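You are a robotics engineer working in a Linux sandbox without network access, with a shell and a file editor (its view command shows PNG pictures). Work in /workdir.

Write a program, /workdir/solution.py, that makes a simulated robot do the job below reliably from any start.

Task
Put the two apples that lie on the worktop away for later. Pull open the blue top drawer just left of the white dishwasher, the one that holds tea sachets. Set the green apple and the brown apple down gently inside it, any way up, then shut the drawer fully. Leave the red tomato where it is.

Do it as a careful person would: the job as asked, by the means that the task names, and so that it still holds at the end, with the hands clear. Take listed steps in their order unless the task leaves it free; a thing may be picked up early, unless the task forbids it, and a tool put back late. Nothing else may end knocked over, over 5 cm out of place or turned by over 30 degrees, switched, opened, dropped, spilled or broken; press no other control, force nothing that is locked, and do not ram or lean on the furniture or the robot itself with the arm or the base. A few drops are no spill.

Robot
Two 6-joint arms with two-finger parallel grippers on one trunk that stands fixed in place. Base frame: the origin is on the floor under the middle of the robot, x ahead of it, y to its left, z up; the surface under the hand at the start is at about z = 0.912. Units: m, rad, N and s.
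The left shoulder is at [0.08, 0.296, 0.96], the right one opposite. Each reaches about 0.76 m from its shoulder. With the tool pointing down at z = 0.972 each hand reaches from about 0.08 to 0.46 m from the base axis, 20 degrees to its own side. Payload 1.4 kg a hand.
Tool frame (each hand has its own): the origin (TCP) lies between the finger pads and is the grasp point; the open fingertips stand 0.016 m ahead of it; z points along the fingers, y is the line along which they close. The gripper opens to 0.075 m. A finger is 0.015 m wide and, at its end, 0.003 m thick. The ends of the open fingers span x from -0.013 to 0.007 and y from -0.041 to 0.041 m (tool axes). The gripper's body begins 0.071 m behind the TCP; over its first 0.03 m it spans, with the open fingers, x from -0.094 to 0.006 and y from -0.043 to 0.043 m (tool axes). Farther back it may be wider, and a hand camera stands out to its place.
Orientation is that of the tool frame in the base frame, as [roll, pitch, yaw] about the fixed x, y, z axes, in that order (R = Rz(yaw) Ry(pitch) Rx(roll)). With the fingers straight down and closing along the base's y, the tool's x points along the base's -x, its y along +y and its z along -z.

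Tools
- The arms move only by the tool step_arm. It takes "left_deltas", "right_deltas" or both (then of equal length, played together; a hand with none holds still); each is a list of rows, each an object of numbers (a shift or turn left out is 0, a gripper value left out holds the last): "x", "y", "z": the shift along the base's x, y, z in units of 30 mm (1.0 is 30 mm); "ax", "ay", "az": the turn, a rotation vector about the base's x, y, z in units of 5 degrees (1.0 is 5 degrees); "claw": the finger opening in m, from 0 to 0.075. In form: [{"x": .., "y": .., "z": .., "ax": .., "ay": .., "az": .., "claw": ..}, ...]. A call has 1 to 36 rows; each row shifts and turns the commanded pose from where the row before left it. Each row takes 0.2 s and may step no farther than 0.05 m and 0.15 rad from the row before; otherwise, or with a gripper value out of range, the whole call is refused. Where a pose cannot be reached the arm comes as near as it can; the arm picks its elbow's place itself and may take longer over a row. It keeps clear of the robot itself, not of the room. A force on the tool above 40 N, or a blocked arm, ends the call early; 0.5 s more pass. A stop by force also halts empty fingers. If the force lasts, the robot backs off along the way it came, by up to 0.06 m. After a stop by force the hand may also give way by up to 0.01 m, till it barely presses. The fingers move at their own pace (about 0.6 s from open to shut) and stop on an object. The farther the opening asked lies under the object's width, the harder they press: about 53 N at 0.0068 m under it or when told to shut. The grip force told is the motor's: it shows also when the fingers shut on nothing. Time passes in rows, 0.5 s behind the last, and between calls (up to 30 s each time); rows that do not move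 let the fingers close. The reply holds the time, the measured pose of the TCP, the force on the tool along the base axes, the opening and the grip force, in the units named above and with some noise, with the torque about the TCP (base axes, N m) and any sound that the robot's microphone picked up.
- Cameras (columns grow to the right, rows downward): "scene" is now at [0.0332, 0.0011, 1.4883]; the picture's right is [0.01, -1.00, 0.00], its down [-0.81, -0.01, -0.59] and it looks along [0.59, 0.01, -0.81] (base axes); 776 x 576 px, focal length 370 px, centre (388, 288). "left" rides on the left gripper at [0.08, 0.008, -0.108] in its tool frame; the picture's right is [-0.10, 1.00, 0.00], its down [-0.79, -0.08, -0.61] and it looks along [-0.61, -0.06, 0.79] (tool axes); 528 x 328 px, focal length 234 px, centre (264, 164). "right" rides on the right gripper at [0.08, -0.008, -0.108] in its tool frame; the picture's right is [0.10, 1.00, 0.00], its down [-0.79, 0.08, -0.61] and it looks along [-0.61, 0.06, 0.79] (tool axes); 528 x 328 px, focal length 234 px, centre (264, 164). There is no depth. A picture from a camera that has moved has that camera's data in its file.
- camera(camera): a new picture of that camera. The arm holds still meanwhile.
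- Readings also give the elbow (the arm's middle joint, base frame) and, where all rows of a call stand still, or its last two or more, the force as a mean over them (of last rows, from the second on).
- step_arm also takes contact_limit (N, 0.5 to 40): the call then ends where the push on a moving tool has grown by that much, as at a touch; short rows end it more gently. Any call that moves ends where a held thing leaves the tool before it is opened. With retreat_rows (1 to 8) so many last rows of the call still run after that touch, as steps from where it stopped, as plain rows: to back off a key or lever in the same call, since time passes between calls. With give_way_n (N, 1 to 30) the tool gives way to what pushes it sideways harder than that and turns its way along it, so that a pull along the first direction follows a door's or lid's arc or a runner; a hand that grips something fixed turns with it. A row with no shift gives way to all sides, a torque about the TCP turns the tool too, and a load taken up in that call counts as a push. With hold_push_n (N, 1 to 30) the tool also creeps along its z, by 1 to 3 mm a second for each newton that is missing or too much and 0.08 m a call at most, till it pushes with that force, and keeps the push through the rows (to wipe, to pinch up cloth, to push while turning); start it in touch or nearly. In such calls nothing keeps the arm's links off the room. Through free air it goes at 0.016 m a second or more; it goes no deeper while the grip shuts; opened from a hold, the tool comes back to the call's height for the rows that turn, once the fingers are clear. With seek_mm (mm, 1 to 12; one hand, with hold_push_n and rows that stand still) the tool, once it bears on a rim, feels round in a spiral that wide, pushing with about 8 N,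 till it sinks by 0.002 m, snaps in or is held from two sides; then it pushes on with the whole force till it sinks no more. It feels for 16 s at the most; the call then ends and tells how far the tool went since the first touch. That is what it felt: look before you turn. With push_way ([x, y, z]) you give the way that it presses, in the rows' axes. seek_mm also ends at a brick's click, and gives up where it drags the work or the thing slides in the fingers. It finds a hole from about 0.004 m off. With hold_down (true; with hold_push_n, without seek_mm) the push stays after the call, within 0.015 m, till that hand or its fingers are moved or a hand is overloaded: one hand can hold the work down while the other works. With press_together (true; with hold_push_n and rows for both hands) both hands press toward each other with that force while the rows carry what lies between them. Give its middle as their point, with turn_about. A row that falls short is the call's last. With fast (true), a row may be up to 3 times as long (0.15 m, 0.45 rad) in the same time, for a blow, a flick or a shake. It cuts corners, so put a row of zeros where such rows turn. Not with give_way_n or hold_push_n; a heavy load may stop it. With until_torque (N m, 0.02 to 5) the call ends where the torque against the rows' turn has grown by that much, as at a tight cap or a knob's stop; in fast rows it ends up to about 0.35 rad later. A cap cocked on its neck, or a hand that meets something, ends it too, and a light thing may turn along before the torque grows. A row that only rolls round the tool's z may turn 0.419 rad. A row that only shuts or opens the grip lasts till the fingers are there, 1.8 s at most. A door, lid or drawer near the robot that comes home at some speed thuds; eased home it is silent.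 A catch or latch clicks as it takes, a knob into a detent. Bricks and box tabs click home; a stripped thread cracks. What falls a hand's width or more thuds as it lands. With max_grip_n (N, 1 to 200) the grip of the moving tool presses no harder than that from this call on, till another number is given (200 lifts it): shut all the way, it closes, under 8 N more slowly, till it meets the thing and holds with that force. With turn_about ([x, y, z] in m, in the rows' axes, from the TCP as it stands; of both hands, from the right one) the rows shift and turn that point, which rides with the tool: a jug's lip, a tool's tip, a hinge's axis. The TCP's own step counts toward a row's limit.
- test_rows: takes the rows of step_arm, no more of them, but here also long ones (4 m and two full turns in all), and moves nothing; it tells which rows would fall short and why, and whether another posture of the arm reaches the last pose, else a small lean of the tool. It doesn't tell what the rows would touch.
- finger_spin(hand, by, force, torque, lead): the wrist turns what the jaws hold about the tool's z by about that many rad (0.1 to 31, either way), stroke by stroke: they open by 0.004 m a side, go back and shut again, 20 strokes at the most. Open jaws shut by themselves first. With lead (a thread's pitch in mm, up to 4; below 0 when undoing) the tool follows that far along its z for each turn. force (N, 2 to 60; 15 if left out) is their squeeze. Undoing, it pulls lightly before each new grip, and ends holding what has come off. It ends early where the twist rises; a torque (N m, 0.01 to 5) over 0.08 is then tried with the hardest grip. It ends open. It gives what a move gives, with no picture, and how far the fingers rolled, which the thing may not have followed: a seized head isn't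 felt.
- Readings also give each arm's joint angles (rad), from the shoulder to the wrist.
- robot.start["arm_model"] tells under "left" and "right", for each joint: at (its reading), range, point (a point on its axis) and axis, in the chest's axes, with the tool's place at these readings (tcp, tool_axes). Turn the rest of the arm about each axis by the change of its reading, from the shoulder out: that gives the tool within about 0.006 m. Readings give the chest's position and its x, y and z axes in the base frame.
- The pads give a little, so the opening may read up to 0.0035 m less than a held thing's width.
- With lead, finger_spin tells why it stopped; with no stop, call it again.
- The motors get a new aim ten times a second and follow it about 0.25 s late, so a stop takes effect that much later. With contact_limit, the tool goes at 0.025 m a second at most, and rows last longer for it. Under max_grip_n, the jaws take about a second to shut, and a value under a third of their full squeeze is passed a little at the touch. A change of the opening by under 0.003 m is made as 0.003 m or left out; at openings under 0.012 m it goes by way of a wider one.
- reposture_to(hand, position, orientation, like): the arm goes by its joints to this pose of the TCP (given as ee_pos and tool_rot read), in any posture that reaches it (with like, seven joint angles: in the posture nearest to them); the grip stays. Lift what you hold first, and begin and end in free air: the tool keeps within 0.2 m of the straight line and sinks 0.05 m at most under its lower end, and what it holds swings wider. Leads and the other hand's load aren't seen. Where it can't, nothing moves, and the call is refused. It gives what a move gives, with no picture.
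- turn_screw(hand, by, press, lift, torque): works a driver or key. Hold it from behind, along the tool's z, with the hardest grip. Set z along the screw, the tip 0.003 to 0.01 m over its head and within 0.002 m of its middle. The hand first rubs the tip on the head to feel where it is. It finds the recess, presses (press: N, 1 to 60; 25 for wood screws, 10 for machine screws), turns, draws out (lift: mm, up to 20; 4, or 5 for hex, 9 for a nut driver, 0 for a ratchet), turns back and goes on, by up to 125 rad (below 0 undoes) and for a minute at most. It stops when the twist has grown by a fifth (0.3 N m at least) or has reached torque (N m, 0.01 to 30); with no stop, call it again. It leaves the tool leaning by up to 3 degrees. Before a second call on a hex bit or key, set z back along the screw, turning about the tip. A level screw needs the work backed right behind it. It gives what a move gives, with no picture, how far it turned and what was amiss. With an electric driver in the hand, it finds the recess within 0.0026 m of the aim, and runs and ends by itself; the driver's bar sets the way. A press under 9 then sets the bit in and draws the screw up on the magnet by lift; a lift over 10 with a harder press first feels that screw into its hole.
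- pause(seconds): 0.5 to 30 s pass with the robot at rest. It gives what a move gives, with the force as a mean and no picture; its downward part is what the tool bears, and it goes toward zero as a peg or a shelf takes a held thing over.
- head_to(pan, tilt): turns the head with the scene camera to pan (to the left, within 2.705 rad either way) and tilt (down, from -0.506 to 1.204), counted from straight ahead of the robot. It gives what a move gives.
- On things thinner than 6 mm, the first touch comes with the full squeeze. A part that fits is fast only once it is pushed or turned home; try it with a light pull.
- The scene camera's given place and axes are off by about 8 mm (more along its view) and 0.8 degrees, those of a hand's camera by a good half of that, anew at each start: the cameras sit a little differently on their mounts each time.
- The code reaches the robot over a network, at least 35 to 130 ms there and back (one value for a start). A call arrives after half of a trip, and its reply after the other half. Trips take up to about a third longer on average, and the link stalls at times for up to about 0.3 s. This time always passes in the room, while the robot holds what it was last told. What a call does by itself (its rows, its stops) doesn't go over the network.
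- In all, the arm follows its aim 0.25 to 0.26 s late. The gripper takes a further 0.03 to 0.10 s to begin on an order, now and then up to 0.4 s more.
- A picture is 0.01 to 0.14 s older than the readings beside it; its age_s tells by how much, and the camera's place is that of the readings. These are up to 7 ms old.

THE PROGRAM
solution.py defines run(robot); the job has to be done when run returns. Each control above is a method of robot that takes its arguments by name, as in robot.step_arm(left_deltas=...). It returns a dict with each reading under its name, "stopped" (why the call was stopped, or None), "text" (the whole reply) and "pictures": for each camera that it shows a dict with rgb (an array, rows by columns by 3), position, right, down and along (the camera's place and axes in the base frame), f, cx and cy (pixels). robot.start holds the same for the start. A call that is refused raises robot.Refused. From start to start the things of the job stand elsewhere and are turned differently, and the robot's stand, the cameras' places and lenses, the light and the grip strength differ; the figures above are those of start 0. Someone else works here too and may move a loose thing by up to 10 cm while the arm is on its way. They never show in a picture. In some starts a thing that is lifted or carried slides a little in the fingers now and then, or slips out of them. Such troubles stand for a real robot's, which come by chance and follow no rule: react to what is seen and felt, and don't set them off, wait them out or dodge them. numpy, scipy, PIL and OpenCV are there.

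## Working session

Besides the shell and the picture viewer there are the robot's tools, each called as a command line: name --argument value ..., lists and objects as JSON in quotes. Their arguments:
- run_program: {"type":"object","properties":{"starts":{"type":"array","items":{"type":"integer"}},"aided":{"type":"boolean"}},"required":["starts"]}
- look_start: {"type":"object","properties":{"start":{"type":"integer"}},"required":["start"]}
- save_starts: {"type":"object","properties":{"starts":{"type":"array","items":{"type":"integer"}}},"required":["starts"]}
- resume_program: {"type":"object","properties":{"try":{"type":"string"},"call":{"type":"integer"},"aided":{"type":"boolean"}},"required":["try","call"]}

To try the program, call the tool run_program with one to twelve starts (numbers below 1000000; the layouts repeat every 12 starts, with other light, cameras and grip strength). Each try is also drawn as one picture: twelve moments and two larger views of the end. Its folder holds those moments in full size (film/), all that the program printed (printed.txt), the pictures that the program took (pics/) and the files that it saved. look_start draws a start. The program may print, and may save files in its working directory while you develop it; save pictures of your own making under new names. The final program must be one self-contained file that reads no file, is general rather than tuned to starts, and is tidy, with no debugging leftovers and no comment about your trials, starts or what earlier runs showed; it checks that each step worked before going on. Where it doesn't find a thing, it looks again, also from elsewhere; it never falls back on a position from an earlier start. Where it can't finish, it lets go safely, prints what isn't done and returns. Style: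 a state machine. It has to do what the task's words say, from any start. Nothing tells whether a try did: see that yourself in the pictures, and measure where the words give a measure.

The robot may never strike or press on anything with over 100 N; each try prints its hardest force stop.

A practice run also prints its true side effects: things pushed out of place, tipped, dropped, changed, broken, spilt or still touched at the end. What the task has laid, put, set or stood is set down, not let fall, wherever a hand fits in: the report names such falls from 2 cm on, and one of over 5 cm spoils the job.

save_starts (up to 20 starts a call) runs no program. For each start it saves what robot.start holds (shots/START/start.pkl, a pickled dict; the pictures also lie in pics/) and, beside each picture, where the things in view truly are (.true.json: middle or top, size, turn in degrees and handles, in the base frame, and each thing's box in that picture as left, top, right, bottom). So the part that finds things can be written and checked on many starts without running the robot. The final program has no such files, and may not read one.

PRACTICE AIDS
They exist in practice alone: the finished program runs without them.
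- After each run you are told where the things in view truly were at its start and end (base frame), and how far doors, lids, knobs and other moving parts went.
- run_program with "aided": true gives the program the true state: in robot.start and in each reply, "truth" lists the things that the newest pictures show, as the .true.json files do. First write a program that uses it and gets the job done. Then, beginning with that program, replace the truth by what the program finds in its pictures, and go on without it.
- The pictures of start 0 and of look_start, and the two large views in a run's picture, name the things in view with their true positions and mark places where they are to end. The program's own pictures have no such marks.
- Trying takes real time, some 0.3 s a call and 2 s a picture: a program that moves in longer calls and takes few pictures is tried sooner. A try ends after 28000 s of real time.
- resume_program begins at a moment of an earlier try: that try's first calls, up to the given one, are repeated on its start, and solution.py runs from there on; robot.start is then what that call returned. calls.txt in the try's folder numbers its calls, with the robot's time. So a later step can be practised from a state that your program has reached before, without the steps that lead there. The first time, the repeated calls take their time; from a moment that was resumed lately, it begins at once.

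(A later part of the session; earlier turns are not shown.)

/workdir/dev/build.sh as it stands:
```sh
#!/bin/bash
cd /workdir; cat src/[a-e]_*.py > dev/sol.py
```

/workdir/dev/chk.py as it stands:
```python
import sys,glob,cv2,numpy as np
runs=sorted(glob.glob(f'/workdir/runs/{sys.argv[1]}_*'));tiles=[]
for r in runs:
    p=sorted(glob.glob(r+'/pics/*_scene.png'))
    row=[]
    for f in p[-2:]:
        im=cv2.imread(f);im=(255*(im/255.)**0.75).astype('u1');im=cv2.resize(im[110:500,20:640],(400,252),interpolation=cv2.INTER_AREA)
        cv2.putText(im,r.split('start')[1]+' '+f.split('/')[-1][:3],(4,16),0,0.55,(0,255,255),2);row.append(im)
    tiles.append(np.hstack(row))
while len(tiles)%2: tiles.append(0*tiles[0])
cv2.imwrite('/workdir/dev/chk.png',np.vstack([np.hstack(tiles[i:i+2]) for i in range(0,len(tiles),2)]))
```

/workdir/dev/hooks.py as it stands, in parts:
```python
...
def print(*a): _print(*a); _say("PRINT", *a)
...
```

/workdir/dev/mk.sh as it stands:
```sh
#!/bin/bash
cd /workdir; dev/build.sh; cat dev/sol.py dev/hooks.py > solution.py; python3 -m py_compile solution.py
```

run_program --starts '[50004,61205,72006,84007,96008,108009,120010,132011,144000,156001,168002,180003]' --aided false

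```text
start 50004: the program ran to its end; ended at 186 s after 134 calls; force stops 0; side effects: none; picture: runs/032_start50004/film.png
truly, at the start (base frame, m): toaster drawer middle [0.811, -0.109, 0.771], slid to 0.0 (shut 0.0, open 0.34); greening apple middle [0.568, -0.22, 0.94], turned -19.0 degrees; russet apple middle [0.509, -0.315, 0.94], turned 74.0 degrees; dishwasher start button middle [0.229, -0.413, 0.806], slid to -0.0 (shut 0.0, open 0.002); dishwasher cancel button middle [0.275, -0.367, 0.806], slid to -0.0 (shut 0.0, open 0.002); dishwasher quick button middle [0.332, -0.31, 0.806], slid to -0.0 (shut 0.0, open 0.002); dishwasher normal button middle [0.36, -0.282, 0.806], slid to -0.0 (shut 0.0, open 0.002); dishwasher heavy button middle [0.388, -0.254, 0.806], slid to -0.0 (shut 0.0, open 0.002); plum tomato middle [0.626, -0.43, 0.932], turned -134.0 degrees
truly, at the end (base frame, m): toaster drawer middle [0.811, -0.109, 0.771], slid to 0.0001 (shut 0.0, open 0.34); dishwasher start button middle [0.229, -0.413, 0.806], slid to -0.0 (shut 0.0, open 0.002); dishwasher heavy button middle [0.388, -0.254, 0.806], slid to -0.0 (shut 0.0, open 0.002); dishwasher cancel button middle [0.275, -0.367, 0.806], slid to -0.0 (shut 0.0, open 0.002); dishwasher quick button middle [0.332, -0.31, 0.806], slid to -0.0 (shut 0.0, open 0.002); dishwasher normal button middle [0.36, -0.282, 0.806], slid to -0.0 (shut 0.0, open 0.002)
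truly, parts that move: toaster drawer slides from 0 (shut) to 340 (open) mm: 0 at the start, 0 to 276.8 on the way, 0.1 at the end; dishwasher start button slides from 0 (shut) to 2 (open) mm: -0 at the start, -0 to -0 on the way, -0 at the end; dishwasher cancel button slides from 0 (shut) to 2 (open) mm: -0 at the start, -0 to -0 on the way, -0 at the end; dishwasher quick button slides from 0 (shut) to 2 (open) mm: -0 at the start, -0 to -0 on the way, -0 at the end; dishwasher normal button slides from 0 (shut) to 2 (open) mm: -0 at the start, -0 to -0 on the way, -0 at the end; dishwasher heavy button slides from 0 (shut) to 2 (open) mm: -0 at the start, -0 to -0 on the way, -0 at the end; disposer switch turns from -24 (shut) to 24 (open) degrees: -24 at the start, -24 to -24 on the way, -24 at the end; small pull-out board slides from 0 (shut) to 300 (open) mm: 0 at the start, 0 to 0 on the way, 0 at the end
done: both apples are in the shut drawer

start 61205: the program ran to its end; ended at 255 s after 200 calls; force stops 0; side effects: none; picture: runs/032_start61205/film.png
truly, at the start (base frame, m): toaster drawer middle [0.601, 0.496, 0.771], slid to 0.0 (shut 0.0, open 0.34); greening apple middle [0.503, 0.087, 0.94], turned 172.0 degrees; russet apple middle [0.571, -0.092, 0.94], turned -89.0 degrees; dishwasher start button middle [0.404, -0.13, 0.806], slid to -0.0 (shut 0.0, open 0.002); dishwasher cancel button middle [0.404, -0.065, 0.806], slid to -0.0 (shut 0.0, open 0.002); dishwasher quick button middle [0.404, 0.015, 0.806], slid to -0.0 (shut 0.0, open 0.002); pull-out pantry middle [-0.105, 0.79, 0.806], slid to 0.0 (shut 0.0, open 0.5); dishwasher normal button middle [0.404, 0.055, 0.806], slid to -0.0 (shut 0.0, open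 0.002); dishwasher heavy button middle [0.404, 0.095, 0.806], slid to -0.0 (shut 0.0, open 0.002); microwave door middle [0.556, 0.753, 1.054], turned to 0.0 degrees (shut 0.0, open 95.0)
truly, at the end (base frame, m): toaster drawer middle [0.601, 0.496, 0.771], slid to -0.0 (shut 0.0, open 0.34); greening apple middle [0.56, 0.553, 0.779], turned -71.0 degrees; russet apple middle [0.548, 0.462, 0.781], turned -30.0 degrees; microwave door middle [0.556, 0.753, 1.054], turned to 0.0 degrees (shut 0.0, open 95.0); microwave four key middle [0.65, 0.584, 1.03], slid to -0.0 (shut 0.0, open 0.002); microwave seven key middle [0.65, 0.584, 1.008], slid to -0.0 (shut 0.0, open 0.002); microwave drink key middle [0.65, 0.584, 1.075], slid to -0.0 (shut 0.0, open 0.002); microwave popcorn key middle [0.65, 0.584, 1.098], slid to -0.0 (shut 0.0, open 0.002); microwave stop key middle [0.65, 0.584, 0.963], slid to -0.0 (shut 0.0, open 0.002); microwave two key middle [0.662, 0.566, 1.053], slid to -0.0 (shut 0.0, open 0.002); microwave soup key middle [0.662, 0.566, 1.075], slid to -0.0 (shut 0.0, open 0.002); microwave zero key middle [0.662, 0.566, 0.985], slid to -0.0 (shut 0.0, open 0.002); microwave potato key middle [0.662, 0.566, 1.098], slid to -0.0 (shut 0.0, open 0.002); tea sachet middle [0.487, 0.569, 0.749], turned -89.0 degrees; microwave six key middle [0.673, 0.548, 1.03], slid to -0.0 (shut 0.0, open 0.002); microwave reheat key middle [0.673, 0.548, 1.075], slid to -0.0 (shut 0.0, open 0.002)
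truly, parts that move: toaster drawer slides from 0 (shut) to 340 (open) mm: 0 at the start, 0 to 233.4 on the way, -0 at the end; dishwasher start button slides from 0 (shut) to 2 (open) mm: -0 at the start, -0 to -0 on the way, -0 at the end; dishwasher cancel button slides from 0 (shut) to 2 (open) mm: -0 at the start, -0 to -0 on the way, -0 at the end; dishwasher quick button slides from 0 (shut) to 2 (open) mm: -0 at the start, -0 to -0 on the way, -0 at the end; pull-out pantry slides from 0 (shut) to 500 (open) mm: 0 at the start, 0 to 0 on the way, 0 at the end; dishwasher normal button slides from 0 (shut) to 2 (open) mm: -0 at the start, -0 to -0 on the way, -0 at the end; dishwasher heavy button slides from 0 (shut) to 2 (open) mm: -0 at the start, -0 to -0 on the way, -0 at the end; microwave door turns from 0 (shut) to 95 (open) degrees: 0 at the start, 0 to 0 on the way, 0 at the end
pick: the brown apple has been moved
done: both apples are in the shut drawer

start 72006: the program ran to its end; ended at 212 s after 142 calls; force stops 0; side effects: none; picture: runs/032_start72006/film.png
truly, at the start (base frame, m): toaster drawer middle [0.847, -0.145, 0.771], slid to 0.0 (shut 0.0, open 0.34); greening apple middle [0.404, -0.402, 0.94], turned 61.0 degrees; dishwasher quick button middle [0.367, -0.346, 0.806], slid to -0.0 (shut 0.0, open 0.002); dishwasher normal button middle [0.395, -0.317, 0.806], slid to -0.0 (shut 0.0, open 0.002); dishwasher cancel button middle [0.31, -0.402, 0.806], slid to -0.0 (shut 0.0, open 0.002); dishwasher heavy button middle [0.424, -0.289, 0.806], slid to -0.0 (shut 0.0, open 0.002); dishwasher start button middle [0.264, -0.448, 0.806], slid to -0.0 (shut 0.0, open 0.002); pull-out pantry middle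 [0.555, 0.562, 0.806], slid to -0.0 (shut 0.0, open 0.5); dishwasher door middle [0.39, -0.362, 0.508], turned to 0.0 degrees (shut 0.0, open 88.0); disposer switch middle [0.109, -0.626, 0.791], turned to -24.0 degrees (shut -24.0, open 24.0); plum tomato middle [0.472, -0.655, 0.932], turned -134.0 degrees
truly, at the end (base frame, m): toaster drawer middle [0.847, -0.144, 0.771], slid to 0.0001 (shut 0.0, open 0.34); plum tomato middle [0.472, -0.655, 0.932], turned -134.0 degrees; dishwasher heavy button middle [0.424, -0.289, 0.806], slid to -0.0 (shut 0.0, open 0.002); dishwasher normal button middle [0.395, -0.317, 0.806], slid to -0.0 (shut 0.0, open 0.002); dishwasher start button middle [0.264, -0.448, 0.806], slid to -0.0 (shut 0.0, open 0.002); dishwasher cancel button middle [0.31, -0.402, 0.806], slid to -0.0 (shut 0.0, open 0.002); dishwasher quick button middle [0.367, -0.346, 0.806], slid to -0.0 (shut 0.0, open 0.002)
truly, parts that move: toaster drawer slides from 0 (shut) to 340 (open) mm: 0 at the start, 0 to 285.7 on the way, 0.1 at the end; dishwasher quick button slides from 0 (shut) to 2 (open) mm: -0 at the start, -0 to -0 on the way, -0 at the end; dishwasher normal button slides from 0 (shut) to 2 (open) mm: -0 at the start, -0 to -0 on the way, -0 at the end; dishwasher cancel button slides from 0 (shut) to 2 (open) mm: -0 at the start, -0 to -0 on the way, -0 at the end; dishwasher heavy button slides from 0 (shut) to 2 (open) mm: -0 at the start, -0 to -0 on the way, -0 at the end; dishwasher start button slides from 0 (shut) to 2 (open) mm: -0 at the start, -0 to -0 on the way, -0 at the end; pull-out pantry slides from 0 (shut) to 500 (open) mm: -0 at the start, -0 to -0 on the way, -0 at the end; dishwasher door turns from 0 (shut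) to 88 (open) degrees: 0 at the start, 0 to 0 on the way, 0 at the end
pick: the brown apple has been moved
done: both apples are in the shut drawer

start 84007: the program ran to its end; ended at 210 s after 141 calls; force stops 0; side effects: none; picture: runs/032_start84007/film.png
truly, at the start (base frame, m): toaster drawer middle [0.811, -0.109, 0.771], slid to 0.0 (shut 0.0, open 0.34); greening apple middle [0.589, -0.235, 0.94], turned 106.0 degrees; russet apple middle [0.414, -0.491, 0.94], turned -72.0 degrees; dishwasher start button middle [0.229, -0.413, 0.806], slid to -0.0 (shut 0.0, open 0.002); dishwasher cancel button middle [0.275, -0.367, 0.806], slid to -0.0 (shut 0.0, open 0.002); dishwasher quick button middle [0.332, -0.31, 0.806], slid to -0.0 (shut 0.0, open 0.002); dishwasher normal button middle [0.36, -0.282, 0.806], slid to -0.0 (shut 0.0, open 0.002); dishwasher heavy button middle [0.388, -0.254, 0.806], slid to -0.0 (shut 0.0, open 0.002); plum tomato middle [0.619, -0.521, 0.932], turned -134.0 degrees
truly, at the end (base frame, m): toaster drawer middle [0.811, -0.109, 0.771], slid to 0.0001 (shut 0.0, open 0.34); dishwasher heavy button middle [0.388, -0.254, 0.806], slid to -0.0 (shut 0.0, open 0.002); dishwasher start button middle [0.229, -0.413, 0.806], slid to -0.0 (shut 0.0, open 0.002); dishwasher cancel button middle [0.275, -0.367, 0.806], slid to -0.0 (shut 0.0, open 0.002); dishwasher normal button middle [0.36, -0.282, 0.806], slid to -0.0 (shut 0.0, open 0.002)
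truly, parts that move: toaster drawer slides from 0 (shut) to 340 (open) mm: 0 at the start, 0 to 277 on the way, 0.1 at the end; dishwasher start button slides from 0 (shut) to 2 (open) mm: -0 at the start, -0 to -0 on the way, -0 at the end; dishwasher cancel button slides from 0 (shut) to 2 (open) mm: -0 at the start, -0 to -0 on the way, -0 at the end; dishwasher quick button slides from 0 (shut) to 2 (open) mm: -0 at the start, -0 to -0 on the way, -0 at the end; dishwasher normal button slides from 0 (shut) to 2 (open) mm: -0 at the start, -0 to -0 on the way, -0 at the end; dishwasher heavy button slides from 0 (shut) to 2 (open) mm: -0 at the start, -0 to -0 on the way, -0 at the end; small pull-out board slides from 0 (shut) to 300 (open) mm: 0 at the start, 0 to 0 on the way, 0 at the end; browning dial turns from 0 (shut) to 180 (open) degrees: 90 at the start, 90 to 90 on the way, 90 at the end
pick: the green apple is not where it was
done: both apples are in the shut drawer

start 96008: the program ran to its end; ended at 199 s after 137 calls; force stops 0; side effects: none; picture: runs/032_start96008/film.png
truly, at the start (base frame, m): toaster drawer middle [0.811, -0.109, 0.771], slid to 0.0 (shut 0.0, open 0.34); greening apple middle [0.573, -0.354, 0.94], turned 96.0 degrees; russet apple middle [0.28, -0.498, 0.94], turned 48.0 degrees; dishwasher start button middle [0.229, -0.413, 0.806], slid to -0.0 (shut 0.0, open 0.002); dishwasher cancel button middle [0.275, -0.367, 0.806], slid to -0.0 (shut 0.0, open 0.002); plum tomato middle [0.474, -0.582, 0.932], turned -134.0 degrees; dishwasher quick button middle [0.332, -0.31, 0.806], slid to -0.0 (shut 0.0, open 0.002); dishwasher normal button middle [0.36, -0.282, 0.806], slid to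 -0.0 (shut 0.0, open 0.002); dishwasher heavy button middle [0.388, -0.254, 0.806], slid to -0.0 (shut 0.0, open 0.002)
truly, at the end (base frame, m): toaster drawer middle [0.811, -0.109, 0.771], slid to 0.0001 (shut 0.0, open 0.34); dishwasher start button middle [0.229, -0.413, 0.806], slid to -0.0 (shut 0.0, open 0.002); plum tomato middle [0.474, -0.582, 0.932], turned -134.0 degrees; dishwasher cancel button middle [0.275, -0.367, 0.806], slid to -0.0 (shut 0.0, open 0.002); disposer switch middle [0.074, -0.591, 0.791], turned to -24.0 degrees (shut -24.0, open 24.0); dishwasher quick button middle [0.332, -0.31, 0.806], slid to -0.0 (shut 0.0, open 0.002); dishwasher heavy button middle [0.388, -0.254, 0.806], slid to -0.0 (shut 0.0, open 0.002); dishwasher normal button middle [0.36, -0.282, 0.806], slid to -0.0 (shut 0.0, open 0.002)
truly, parts that move: toaster drawer slides from 0 (shut) to 340 (open) mm: 0 at the start, 0 to 277.8 on the way, 0.1 at the end; dishwasher start button slides from 0 (shut) to 2 (open) mm: -0 at the start, -0 to -0 on the way, -0 at the end; dishwasher cancel button slides from 0 (shut) to 2 (open) mm: -0 at the start, -0 to -0 on the way, -0 at the end; dishwasher quick button slides from 0 (shut) to 2 (open) mm: -0 at the start, -0 to -0 on the way, -0 at the end; dishwasher normal button slides from 0 (shut) to 2 (open) mm: -0 at the start, -0 to -0 on the way, -0 at the end; dishwasher heavy button slides from 0 (shut) to 2 (open) mm: -0 at the start, -0 to -0 on the way, -0 at the end; disposer switch turns from -24 (shut) to 24 (open) degrees: -24 at the start, -24 to -24 on the way, -24 at the end; small pull-out board slides from 0 (shut) to 300 (open) mm: 0 at the start, 0 to 0 on the way, 0 at the end
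pick: the brown apple has been moved
done: both apples are in the shut drawer

start 108009: the program ran to its end; ended at 204 s after 135 calls; force stops 0; side effects: none; picture: runs/032_start108009/film.png
truly, at the start (base frame, m): toaster drawer middle [0.811, -0.109, 0.771], slid to 0.0 (shut 0.0, open 0.34); greening apple middle [0.603, -0.23, 0.94], turned 130.0 degrees; russet apple middle [0.406, -0.439, 0.94], turned 7.0 degrees; dishwasher start button middle [0.229, -0.413, 0.806], slid to -0.0 (shut 0.0, open 0.002); dishwasher cancel button middle [0.275, -0.367, 0.806], slid to -0.0 (shut 0.0, open 0.002); dishwasher quick button middle [0.332, -0.31, 0.806], slid to -0.0 (shut 0.0, open 0.002); dishwasher normal button middle [0.36, -0.282, 0.806], slid to -0.0 (shut 0.0, open 0.002); dishwasher heavy button middle [0.388, -0.254, 0.806], slid to -0.0 (shut 0.0, open 0.002); plum tomato middle [0.61, -0.512, 0.932], turned -134.0 degrees
truly, at the end (base frame, m): toaster drawer middle [0.811, -0.109, 0.771], slid to 0.0001 (shut 0.0, open 0.34); dishwasher start button middle [0.229, -0.413, 0.806], slid to -0.0 (shut 0.0, open 0.002); dishwasher cancel button middle [0.275, -0.367, 0.806], slid to -0.0 (shut 0.0, open 0.002); disposer switch middle [0.074, -0.591, 0.791], turned to -24.0 degrees (shut -24.0, open 24.0); dishwasher heavy button middle [0.388, -0.254, 0.806], slid to -0.0 (shut 0.0, open 0.002); dishwasher quick button middle [0.332, -0.31, 0.806], slid to -0.0 (shut 0.0, open 0.002); dishwasher normal button middle [0.36, -0.282, 0.806], slid to -0.0 (shut 0.0, open 0.002)
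truly, parts that move: toaster drawer slides from 0 (shut) to 340 (open) mm: 0 at the start, 0 to 278.3 on the way, 0.1 at the end; dishwasher start button slides from 0 (shut) to 2 (open) mm: -0 at the start, -0 to -0 on the way, -0 at the end; dishwasher cancel button slides from 0 (shut) to 2 (open) mm: -0 at the start, -0 to -0 on the way, -0 at the end; dishwasher quick button slides from 0 (shut) to 2 (open) mm: -0 at the start, -0 to -0 on the way, -0 at the end; dishwasher normal button slides from 0 (shut) to 2 (open) mm: -0 at the start, -0 to -0 on the way, -0 at the end; dishwasher heavy button slides from 0 (shut) to 2 (open) mm: -0 at the start, -0 to -0 on the way, -0 at the end; small pull-out board slides from 0 (shut) to 300 (open) mm: 0 at the start, 0 to 0 on the way, 0 at the end; microwave zero key slides from 0 (shut) to 2 (open) mm: -0 at the start, -0 to -0 on the way, -0 at the end
pick: the green apple has been moved
done: both apples are in the shut drawer

start 120010: the program ran to its end; ended at 242 s after 181 calls; force stops 0; side effects: none; picture: runs/032_start120010/film.png
truly, at the start (base frame, m): toaster drawer middle [0.601, 0.496, 0.771], slid to 0.0 (shut 0.0, open 0.34); greening apple middle [0.495, 0.224, 0.94], turned 105.0 degrees; russet apple middle [0.602, 0.026, 0.94], turned 14.0 degrees; disposer switch middle [0.42, -0.366, 0.791], turned to -24.0 degrees (shut -24.0, open 24.0); dishwasher start button middle [0.404, -0.13, 0.806], slid to -0.0 (shut 0.0, open 0.002); dishwasher cancel button middle [0.404, -0.065, 0.806], slid to -0.0 (shut 0.0, open 0.002); dishwasher quick button middle [0.404, 0.015, 0.806], slid to -0.0 (shut 0.0, open 0.002); pull-out pantry middle [-0.105, 0.79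, 0.806], slid to 0.0 (shut 0.0, open 0.5); dishwasher normal button middle [0.404, 0.055, 0.806], slid to -0.0 (shut 0.0, open 0.002); dishwasher heavy button middle [0.404, 0.095, 0.806], slid to -0.0 (shut 0.0, open 0.002); microwave door middle [0.556, 0.753, 1.054], turned to 0.0 degrees (shut 0.0, open 95.0)
truly, at the end (base frame, m): toaster drawer middle [0.601, 0.496, 0.771], slid to -0.0 (shut 0.0, open 0.34); greening apple middle [0.554, 0.551, 0.779], turned -155.0 degrees; russet apple middle [0.56, 0.449, 0.781], turned 144.0 degrees; microwave door middle [0.556, 0.753, 1.054], turned to 0.0 degrees (shut 0.0, open 95.0); disposer switch middle [0.42, -0.366, 0.791], turned to -24.0 degrees (shut -24.0, open 24.0); dishwasher start button middle [0.404, -0.13, 0.806], slid to -0.0 (shut 0.0, open 0.002); tea sachet middle [0.487, 0.569, 0.749], turned -89.0 degrees; dishwasher cancel button middle [0.404, -0.065, 0.806], slid to -0.0 (shut 0.0, open 0.002); microwave seven key middle [0.65, 0.584, 1.008], slid to -0.0 (shut 0.0, open 0.002); microwave one key middle [0.65, 0.584, 1.053], slid to -0.0 (shut 0.0, open 0.002); microwave drink key middle [0.65, 0.584, 1.075], slid to -0.0 (shut 0.0, open 0.002); microwave stop key middle [0.65, 0.584, 0.963], slid to -0.0 (shut 0.0, open 0.002); microwave popcorn key middle [0.65, 0.584, 1.098], slid to -0.0 (shut 0.0, open 0.002); microwave five key middle [0.662, 0.566, 1.03], slid to -0.0 (shut 0.0, open 0.002); tea sachet middle [0.489, 0.497, 0.749], turned -90.0 degrees; microwave soup key middle [0.662, 0.566, 1.075], slid to -0.0 (shut 0.0, open 0.002)
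truly, parts that move: toaster drawer slides from 0 (shut) to 340 (open) mm: 0 at the start, 0 to 235.7 on the way, -0 at the end; disposer switch turns from -24 (shut) to 24 (open) degrees: -24 at the start, -24 to -24 on the way, -24 at the end; dishwasher start button slides from 0 (shut) to 2 (open) mm: -0 at the start, -0 to -0 on the way, -0 at the end; dishwasher cancel button slides from 0 (shut) to 2 (open) mm: -0 at the start, -0 to -0 on the way, -0 at the end; dishwasher quick button slides from 0 (shut) to 2 (open) mm: -0 at the start, -0 to -0 on the way, -0 at the end; pull-out pantry slides from 0 (shut) to 500 (open) mm: 0 at the start, 0 to 0 on the way, 0 at the end; dishwasher normal button slides from 0 (shut) to 2 (open) mm: -0 at the start, -0 to -0 on the way, -0 at the end; dishwasher heavy button slides from 0 (shut) to 2 (open) mm: -0 at the start, -0 to -0 on the way, -0 at the end
carry: the left arm was stopped: stopped in row 9 (left hand): the held thing left the tool; the commanded pose is now the measured one
carry: the brown apple is not in the fingers
done: both apples are in the shut drawer

start 132011: the program ran to its end; ended at 197 s after 138 calls; force stops 0; side effects: none; picture: runs/032_start132011/film.png
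truly, at the start (base frame, m): toaster drawer middle [0.811, -0.109, 0.771], slid to 0.0 (shut 0.0, open 0.34); greening apple middle [0.668, -0.339, 0.94], turned 9.0 degrees; russet apple middle [0.535, -0.446, 0.94], turned 45.0 degrees; dishwasher start button middle [0.229, -0.413, 0.806], slid to -0.0 (shut 0.0, open 0.002); dishwasher cancel button middle [0.275, -0.367, 0.806], slid to -0.0 (shut 0.0, open 0.002); dishwasher quick button middle [0.332, -0.31, 0.806], slid to -0.0 (shut 0.0, open 0.002); dishwasher normal button middle [0.36, -0.282, 0.806], slid to -0.0 (shut 0.0, open 0.002); dishwasher heavy button middle [0.388, -0.254, 0.806], slid to -0.0 (shut 0.0, open 0.002); plum tomato middle [0.599, -0.501, 0.932], turned -134.0 degrees
truly, at the end (base frame, m): toaster drawer middle [0.811, -0.109, 0.771], slid to 0.0001 (shut 0.0, open 0.34); dishwasher heavy button middle [0.388, -0.254, 0.806], slid to -0.0 (shut 0.0, open 0.002)
truly, parts that move: toaster drawer slides from 0 (shut) to 340 (open) mm: 0 at the start, 0 to 277.6 on the way, 0.1 at the end; dishwasher start button slides from 0 (shut) to 2 (open) mm: -0 at the start, -0 to -0 on the way, -0 at the end; dishwasher cancel button slides from 0 (shut) to 2 (open) mm: -0 at the start, -0 to -0 on the way, -0 at the end; dishwasher quick button slides from 0 (shut) to 2 (open) mm: -0 at the start, -0 to -0 on the way, -0 at the end; dishwasher normal button slides from 0 (shut) to 2 (open) mm: -0 at the start, -0 to -0 on the way, -0 at the end; dishwasher heavy button slides from 0 (shut) to 2 (open) mm: -0 at the start, -0 to -0 on the way, -0 at the end; disposer switch turns from -24 (shut) to 24 (open) degrees: -24 at the start, -24 to -24 on the way, -24 at the end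; small pull-out board slides from 0 (shut) to 300 (open) mm: 0 at the start, 0 to 0 on the way, 0 at the end
pick: the green apple has been moved
done: both apples are in the shut drawer

start 144000: the program ran to its end; ended at 176 s after 128 calls; force stops 0; side effects: none; picture: runs/032_start144000/film.png
truly, at the start (base frame, m): toaster drawer middle [0.811, -0.109, 0.771], slid to 0.0 (shut 0.0, open 0.34); greening apple middle [0.568, -0.22, 0.94], turned -19.0 degrees; russet apple middle [0.509, -0.315, 0.94], turned 74.0 degrees; dishwasher start button middle [0.229, -0.413, 0.806], slid to -0.0 (shut 0.0, open 0.002); dishwasher cancel button middle [0.275, -0.367, 0.806], slid to -0.0 (shut 0.0, open 0.002); dishwasher quick button middle [0.332, -0.31, 0.806], slid to -0.0 (shut 0.0, open 0.002); dishwasher normal button middle [0.36, -0.282, 0.806], slid to -0.0 (shut 0.0, open 0.002); dishwasher heavy button middle [0.388, -0.254, 0.806], slid to -0.0 (shut 0.0, open 0.002); plum tomato middle [0.626, -0.43, 0.932], turned -134.0 degrees
truly, at the end (base frame, m): toaster drawer middle [0.811, -0.109, 0.771], slid to 0.0001 (shut 0.0, open 0.34); dishwasher start button middle [0.229, -0.413, 0.806], slid to -0.0 (shut 0.0, open 0.002); dishwasher heavy button middle [0.388, -0.254, 0.806], slid to -0.0 (shut 0.0, open 0.002); dishwasher cancel button middle [0.275, -0.367, 0.806], slid to -0.0 (shut 0.0, open 0.002)
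truly, parts that move: toaster drawer slides from 0 (shut) to 340 (open) mm: 0 at the start, 0 to 279.8 on the way, 0.1 at the end; dishwasher start button slides from 0 (shut) to 2 (open) mm: -0 at the start, -0 to -0 on the way, -0 at the end; dishwasher cancel button slides from 0 (shut) to 2 (open) mm: -0 at the start, -0 to -0 on the way, -0 at the end; dishwasher quick button slides from 0 (shut) to 2 (open) mm: -0 at the start, -0 to -0 on the way, -0 at the end; dishwasher normal button slides from 0 (shut) to 2 (open) mm: -0 at the start, -0 to -0 on the way, -0 at the end; dishwasher heavy button slides from 0 (shut) to 2 (open) mm: -0 at the start, -0 to -0 on the way, -0 at the end; disposer switch turns from -24 (shut) to 24 (open) degrees: -24 at the start, -24 to -24 on the way, -24 at the end; small pull-out board slides from 0 (shut) to 300 (open) mm: 0 at the start, 0 to 0 on the way, 0 at the end
done: both apples are in the shut drawer

start 156001: the program ran to its end; ended at 199 s after 132 calls; force stops 0; side effects: none; picture: runs/032_start156001/film.png
truly, at the start (base frame, m): toaster drawer middle [0.776, -0.145, 0.771], slid to 0.0 (shut 0.0, open 0.34); greening apple middle [0.457, -0.482, 0.94], turned -49.0 degrees; russet apple middle [0.294, -0.554, 0.94], turned 50.0 degrees; dishwasher start button middle [0.194, -0.448, 0.806], slid to -0.0 (shut 0.0, open 0.002); dishwasher cancel button middle [0.24, -0.402, 0.806], slid to -0.0 (shut 0.0, open 0.002); dishwasher quick button middle [0.296, -0.346, 0.806], slid to -0.0 (shut 0.0, open 0.002); plum tomato middle [0.408, -0.648, 0.932], turned -134.0 degrees; dishwasher normal button middle [0.325, -0.317, 0.806], slid to -0.0 (shut 0.0, open 0.002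); dishwasher heavy button middle [0.353, -0.289, 0.806], slid to -0.0 (shut 0.0, open 0.002); disposer switch middle [0.038, -0.626, 0.791], turned to -24.0 degrees (shut -24.0, open 24.0)
truly, at the end (base frame, m): toaster drawer middle [0.776, -0.145, 0.771], slid to -0.0 (shut 0.0, open 0.34); dishwasher cancel button middle [0.24, -0.402, 0.806], slid to -0.0 (shut 0.0, open 0.002); dishwasher quick button middle [0.296, -0.346, 0.806], slid to -0.0 (shut 0.0, open 0.002); dishwasher start button middle [0.194, -0.448, 0.806], slid to -0.0 (shut 0.0, open 0.002)
truly, parts that move: toaster drawer slides from 0 (shut) to 340 (open) mm: 0 at the start, 0 to 279.1 on the way, -0 at the end; dishwasher start button slides from 0 (shut) to 2 (open) mm: -0 at the start, -0 to -0 on the way, -0 at the end; dishwasher cancel button slides from 0 (shut) to 2 (open) mm: -0 at the start, -0 to -0 on the way, -0 at the end; dishwasher quick button slides from 0 (shut) to 2 (open) mm: -0 at the start, -0 to -0 on the way, -0 at the end; dishwasher normal button slides from 0 (shut) to 2 (open) mm: -0 at the start, -0 to -0 on the way, -0 at the end; dishwasher heavy button slides from 0 (shut) to 2 (open) mm: -0 at the start, -0 to -0 on the way, -0 at the end; disposer switch turns from -24 (shut) to 24 (open) degrees: -24 at the start, -24 to -24 on the way, -24 at the end; small pull-out board slides from 0 (shut) to 300 (open) mm: 0 at the start, 0 to 0 on the way, 0 at the end
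done: both apples are in the shut drawer

start 168002: the program ran to its end; ended at 371 s after 267 calls; force stops 0; side effects: none; picture: runs/032_start168002/film.png
truly, at the start (base frame, m): toaster drawer middle [0.882, -0.109, 0.771], slid to 0.0 (shut 0.0, open 0.34); greening apple middle [0.622, -0.177, 0.94], turned 105.0 degrees; russet apple middle [0.573, -0.319, 0.94], turned 90.0 degrees; dishwasher cancel button middle [0.346, -0.367, 0.806], slid to -0.0 (shut 0.0, open 0.002); dishwasher quick button middle [0.402, -0.31, 0.806], slid to -0.0 (shut 0.0, open 0.002); dishwasher start button middle [0.3, -0.413, 0.806], slid to -0.0 (shut 0.0, open 0.002); dishwasher normal button middle [0.431, -0.282, 0.806], slid to -0.0 (shut 0.0, open 0.002); dishwasher heavy button middle [0.459, -0.254, 0.806], slid to -0.0 (shut 0.0, open 0.002); dishwasher door middle [0.425, -0.326, 0.508], turned to 0.0 degrees (shut 0.0, open 88.0); plum tomato middle [0.677, -0.45, 0.932], turned -134.0 degrees; pull-out pantry middle [0.591, 0.597, 0.806], slid to 0.0 (shut 0.0, open 0.5)
truly, at the end (base frame, m): toaster drawer middle [0.882, -0.109, 0.771], slid to 0.0002 (shut 0.0, open 0.34); greening apple middle [0.878, -0.051, 0.779], turned 150.0 degrees; russet apple middle [0.793, -0.054, 0.781], turned 126.0 degrees; dishwasher start button middle [0.3, -0.413, 0.806], slid to -0.0 (shut 0.0, open 0.002); dishwasher heavy button middle [0.459, -0.254, 0.806], slid to -0.0 (shut 0.0, open 0.002); dishwasher cancel button middle [0.346, -0.367, 0.806], slid to -0.0 (shut 0.0, open 0.002); plum tomato middle [0.677, -0.45, 0.932], turned -134.0 degrees; tea sachet middle [0.752, -0.08, 0.749], turned -132.0 degrees; dishwasher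 normal button middle [0.431, -0.282, 0.806], slid to -0.0 (shut 0.0, open 0.002); tea sachet middle [0.804, -0.03, 0.749], turned -135.0 degrees
truly, parts that move: toaster drawer slides from 0 (shut) to 340 (open) mm: 0 at the start, 0 to 276.5 on the way, 0.2 at the end; dishwasher cancel button slides from 0 (shut) to 2 (open) mm: -0 at the start, -0 to -0 on the way, -0 at the end; dishwasher quick button slides from 0 (shut) to 2 (open) mm: -0 at the start, -0 to -0 on the way, -0 at the end; dishwasher start button slides from 0 (shut) to 2 (open) mm: -0 at the start, -0 to -0 on the way, -0 at the end; dishwasher normal button slides from 0 (shut) to 2 (open) mm: -0 at the start, -0 to -0 on the way, -0 at the end; dishwasher heavy button slides from 0 (shut) to 2 (open) mm: -0 at the start, -0 to -0 on the way, -0 at the end; dishwasher door turns from 0 (shut) to 88 (open) degrees: 0 at the start, 0 to 0 on the way, 0 at the end; pull-out pantry slides from 0 (shut) to 500 (open) mm: 0 at the start, 0 to 0 on the way, 0 at the end
pick: there is no longer room for that grip on the green apple
pick: there is no longer room for that grip on the green apple
pick: there is no longer room for that grip on the green apple
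pick: the green apple is not where it was
pick: the green apple is not where it was
done: both apples are in the shut drawer

start 180003: the program ran to its end; ended at 192 s after 129 calls; force stops 0; side effects: none; picture: runs/032_start180003/film.png
truly, at the start (base frame, m): toaster drawer middle [0.776, -0.145, 0.771], slid to 0.0 (shut 0.0, open 0.34); greening apple middle [0.441, -0.28, 0.94], turned -117.0 degrees; russet apple middle [0.429, -0.411, 0.94], turned 81.0 degrees; dishwasher start button middle [0.194, -0.448, 0.806], slid to -0.0 (shut 0.0, open 0.002); dishwasher cancel button middle [0.24, -0.402, 0.806], slid to -0.0 (shut 0.0, open 0.002); dishwasher quick button middle [0.296, -0.346, 0.806], slid to -0.0 (shut 0.0, open 0.002); dishwasher normal button middle [0.325, -0.317, 0.806], slid to -0.0 (shut 0.0, open 0.002); dishwasher heavy button middle [0.353, -0.289, 0.806], slid to -0.0 (shut 0.0, open 0.002); disposer switch middle [0.038, -0.626, 0.791], turned to -24.0 degrees (shut -24.0, open 24.0); plum tomato middle [0.577, -0.55, 0.932], turned -134.0 degrees
truly, at the end (base frame, m): toaster drawer middle [0.776, -0.145, 0.771], slid to 0.0 (shut 0.0, open 0.34); dishwasher start button middle [0.194, -0.448, 0.806], slid to -0.0 (shut 0.0, open 0.002); plum tomato middle [0.577, -0.55, 0.932], turned -134.0 degrees; dishwasher cancel button middle [0.24, -0.402, 0.806], slid to -0.0 (shut 0.0, open 0.002); dishwasher quick button middle [0.296, -0.346, 0.806], slid to -0.0 (shut 0.0, open 0.002)
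truly, parts that move: toaster drawer slides from 0 (shut) to 340 (open) mm: 0 at the start, 0 to 279.8 on the way, 0 at the end; dishwasher start button slides from 0 (shut) to 2 (open) mm: -0 at the start, -0 to -0 on the way, -0 at the end; dishwasher cancel button slides from 0 (shut) to 2 (open) mm: -0 at the start, -0 to -0 on the way, -0 at the end; dishwasher quick button slides from 0 (shut) to 2 (open) mm: -0 at the start, -0 to -0 on the way, -0 at the end; dishwasher normal button slides from 0 (shut) to 2 (open) mm: -0 at the start, -0 to -0 on the way, -0 at the end; dishwasher heavy button slides from 0 (shut) to 2 (open) mm: -0 at the start, -0 to -0 on the way, -0 at the end; disposer switch turns from -24 (shut) to 24 (open) degrees: -24 at the start, -24 to -24 on the way, -24 at the end; small pull-out board slides from 0 (shut) to 300 (open) mm: 0 at the start, 0 to 0 on the way, 0 at the end
done: both apples are in the shut drawer
```

```bash
cd /workdir && cmp solution.py dev/final_v32.py && echo same && python3 dev/chk.py 032 && python3 - <<'EOF'
import glob,cv2,numpy as np
p=sorted(f for f in glob.glob('/workdir/runs/032_start168002/pics/*.png') if 'right' not in f)
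print([f.split('/')[-1][:-4] for f in p][:40])
EOF
```

```text
same
['000_left', '000_scene', '002_scene', '004_scene', '006_scene', '011_scene', '016_left', '022_left', '039_scene', '046_scene', '057_scene', '058_left', '063_scene', '068_scene', '069_left', '074_scene', '079_scene', '080_left', '085_scene', '090_scene', '091_left', '094_left', '096_left', '101_scene', '106_scene', '107_left', '110_left', '112_left', '117_scene', '122_scene', '134_scene', '156_scene', '160_scene', '161_left', '163_left', '165_left', '171_left', '172_scene', '176_left', '193_scene']
```

View /workdir/dev/chk.png

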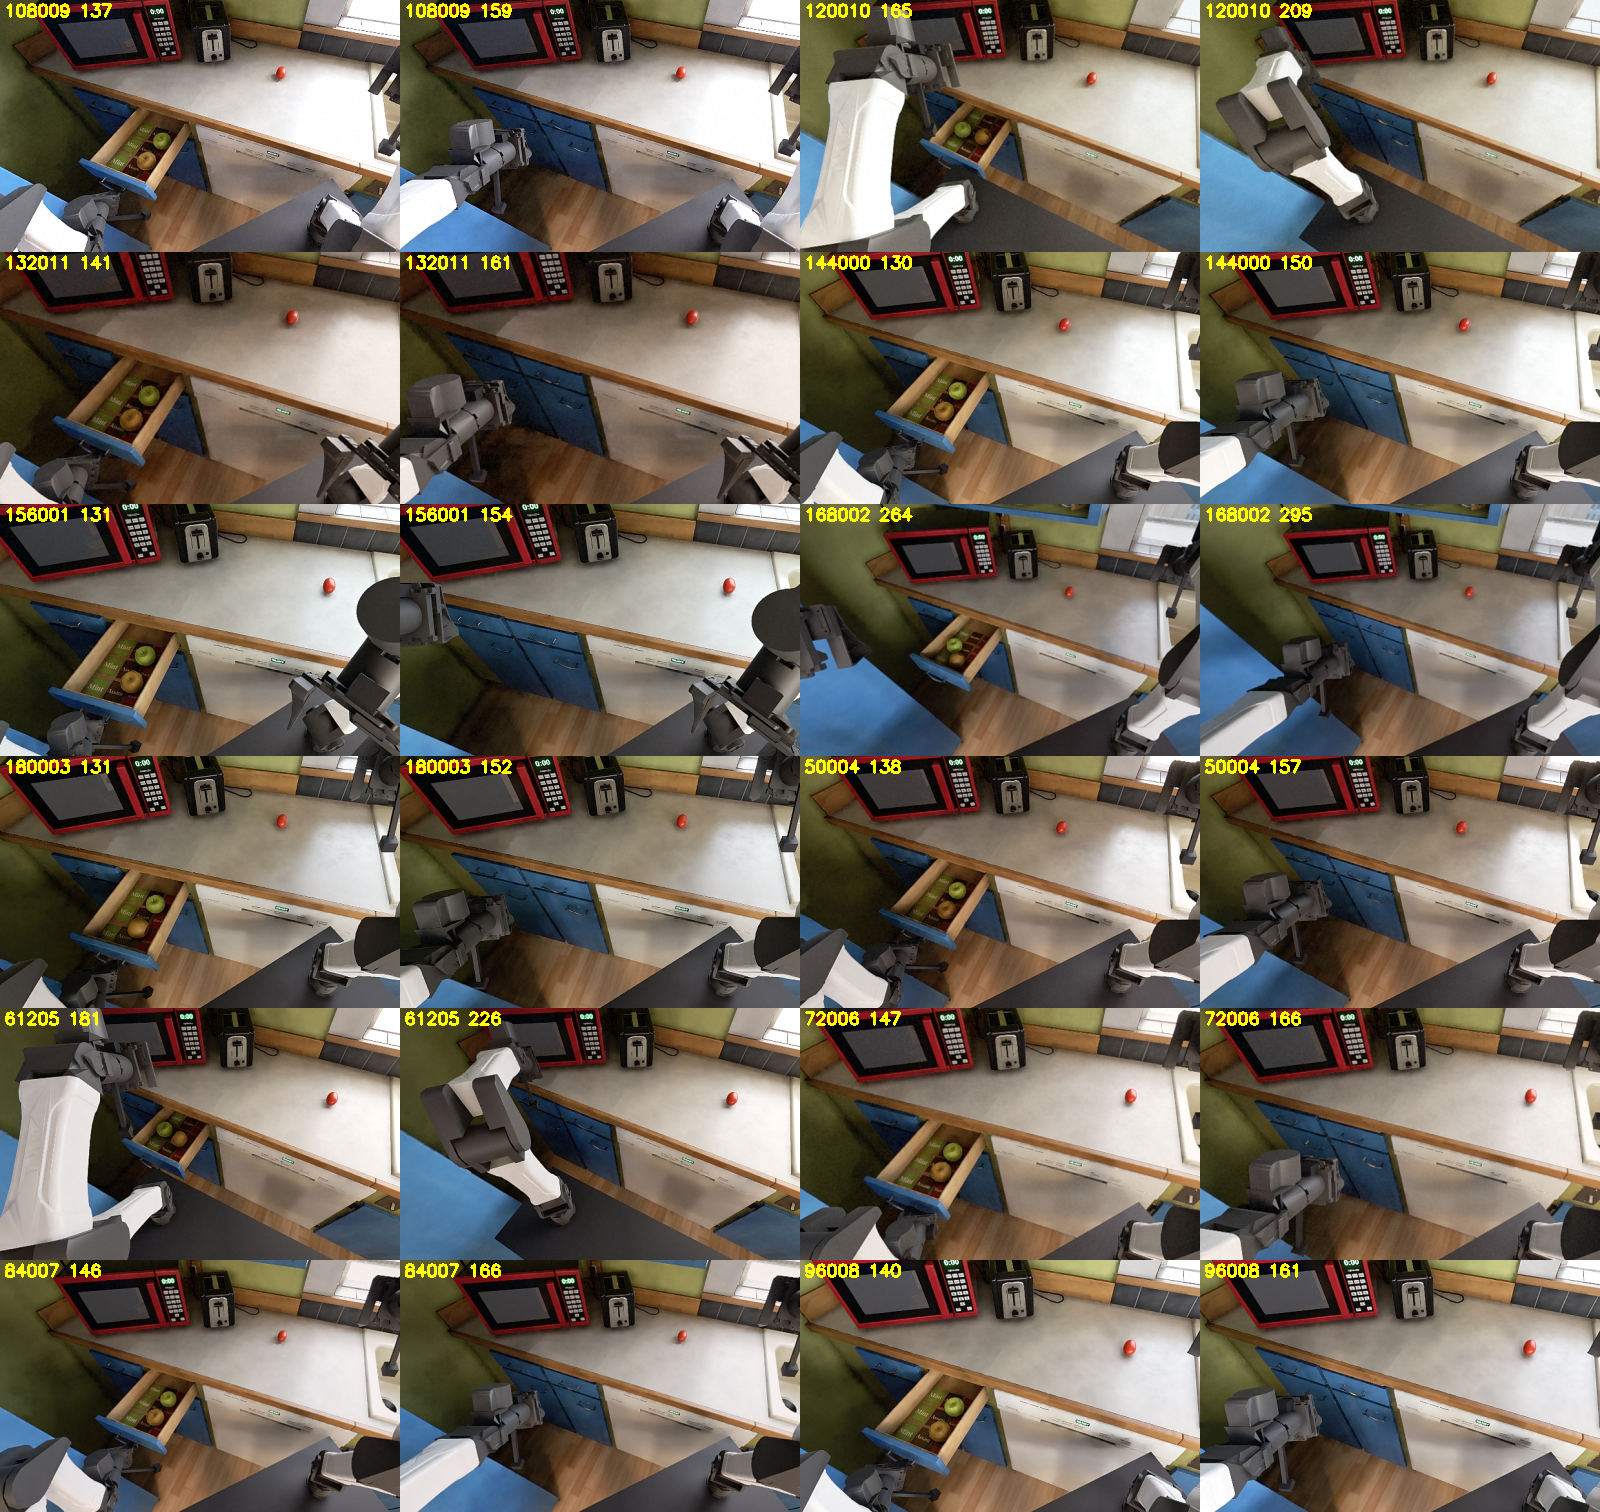

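```bash
cd /workdir && dev/mk.sh && echo built
```

```text
built
```

run_program --starts '[168002]' --aided true

```text
start 168002: the program ran to its end; ended at 353 s after 256 calls; force stops 0; side effects: none; picture: runs/033_start168002/film.png
truly, at the start (base frame, m): toaster drawer middle [0.882, -0.109, 0.771], slid to 0.0 (shut 0.0, open 0.34); greening apple middle [0.622, -0.177, 0.94], turned 105.0 degrees; russet apple middle [0.573, -0.319, 0.94], turned 90.0 degrees; dishwasher cancel button middle [0.346, -0.367, 0.806], slid to -0.0 (shut 0.0, open 0.002); dishwasher quick button middle [0.402, -0.31, 0.806], slid to -0.0 (shut 0.0, open 0.002); dishwasher start button middle [0.3, -0.413, 0.806], slid to -0.0 (shut 0.0, open 0.002); dishwasher normal button middle [0.431, -0.282, 0.806], slid to -0.0 (shut 0.0, open 0.002); dishwasher heavy button middle [0.459, -0.254, 0.806], slid to -0.0 (shut 0.0, open 0.002); dishwasher door middle [0.425, -0.326, 0.508], turned to 0.0 degrees (shut 0.0, open 88.0); plum tomato middle [0.677, -0.45, 0.932], turned -134.0 degrees; pull-out pantry middle [0.591, 0.597, 0.806], slid to 0.0 (shut 0.0, open 0.5)
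truly, at the end (base frame, m): toaster drawer middle [0.882, -0.109, 0.771], slid to 0.0002 (shut 0.0, open 0.34); greening apple middle [0.911, -0.05, 0.781], turned 145.0 degrees; russet apple middle [0.825, -0.023, 0.781], turned 128.0 degrees; dishwasher start button middle [0.3, -0.413, 0.806], slid to -0.0 (shut 0.0, open 0.002); dishwasher heavy button middle [0.459, -0.254, 0.806], slid to -0.0 (shut 0.0, open 0.002); dishwasher cancel button middle [0.346, -0.367, 0.806], slid to -0.0 (shut 0.0, open 0.002); plum tomato middle [0.677, -0.45, 0.932], turned -134.0 degrees; tea sachet middle [0.752, -0.081, 0.749], turned -132.0 degrees; dishwasher normal button middle [0.431, -0.282, 0.806], slid to -0.0 (shut 0.0, open 0.002); tea sachet middle [0.804, -0.03, 0.749], turned -135.0 degrees
truly, parts that move: toaster drawer slides from 0 (shut) to 340 (open) mm: 0 at the start, 0 to 276.7 on the way, 0.2 at the end; dishwasher cancel button slides from 0 (shut) to 2 (open) mm: -0 at the start, -0 to -0 on the way, -0 at the end; dishwasher quick button slides from 0 (shut) to 2 (open) mm: -0 at the start, -0 to -0 on the way, -0 at the end; dishwasher start button slides from 0 (shut) to 2 (open) mm: -0 at the start, -0 to -0 on the way, -0 at the end; dishwasher normal button slides from 0 (shut) to 2 (open) mm: -0 at the start, -0 to -0 on the way, -0 at the end; dishwasher heavy button slides from 0 (shut) to 2 (open) mm: -0 at the start, -0 to -0 on the way, -0 at the end; dishwasher door turns from 0 (shut) to 88 (open) degrees: 0 at the start, 0 to 0 on the way, 0 at the end; pull-out pantry slides from 0 (shut) to 500 (open) mm: 0 at the start, 0 to 0 on the way, 0 at the end
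pick: there is no longer room for that grip on the green apple
pick: there is no longer room for that grip on the green apple
pick: there is no longer room for that grip on the green apple
pick: the green apple is not where it was
done: both apples are in the shut drawer
```

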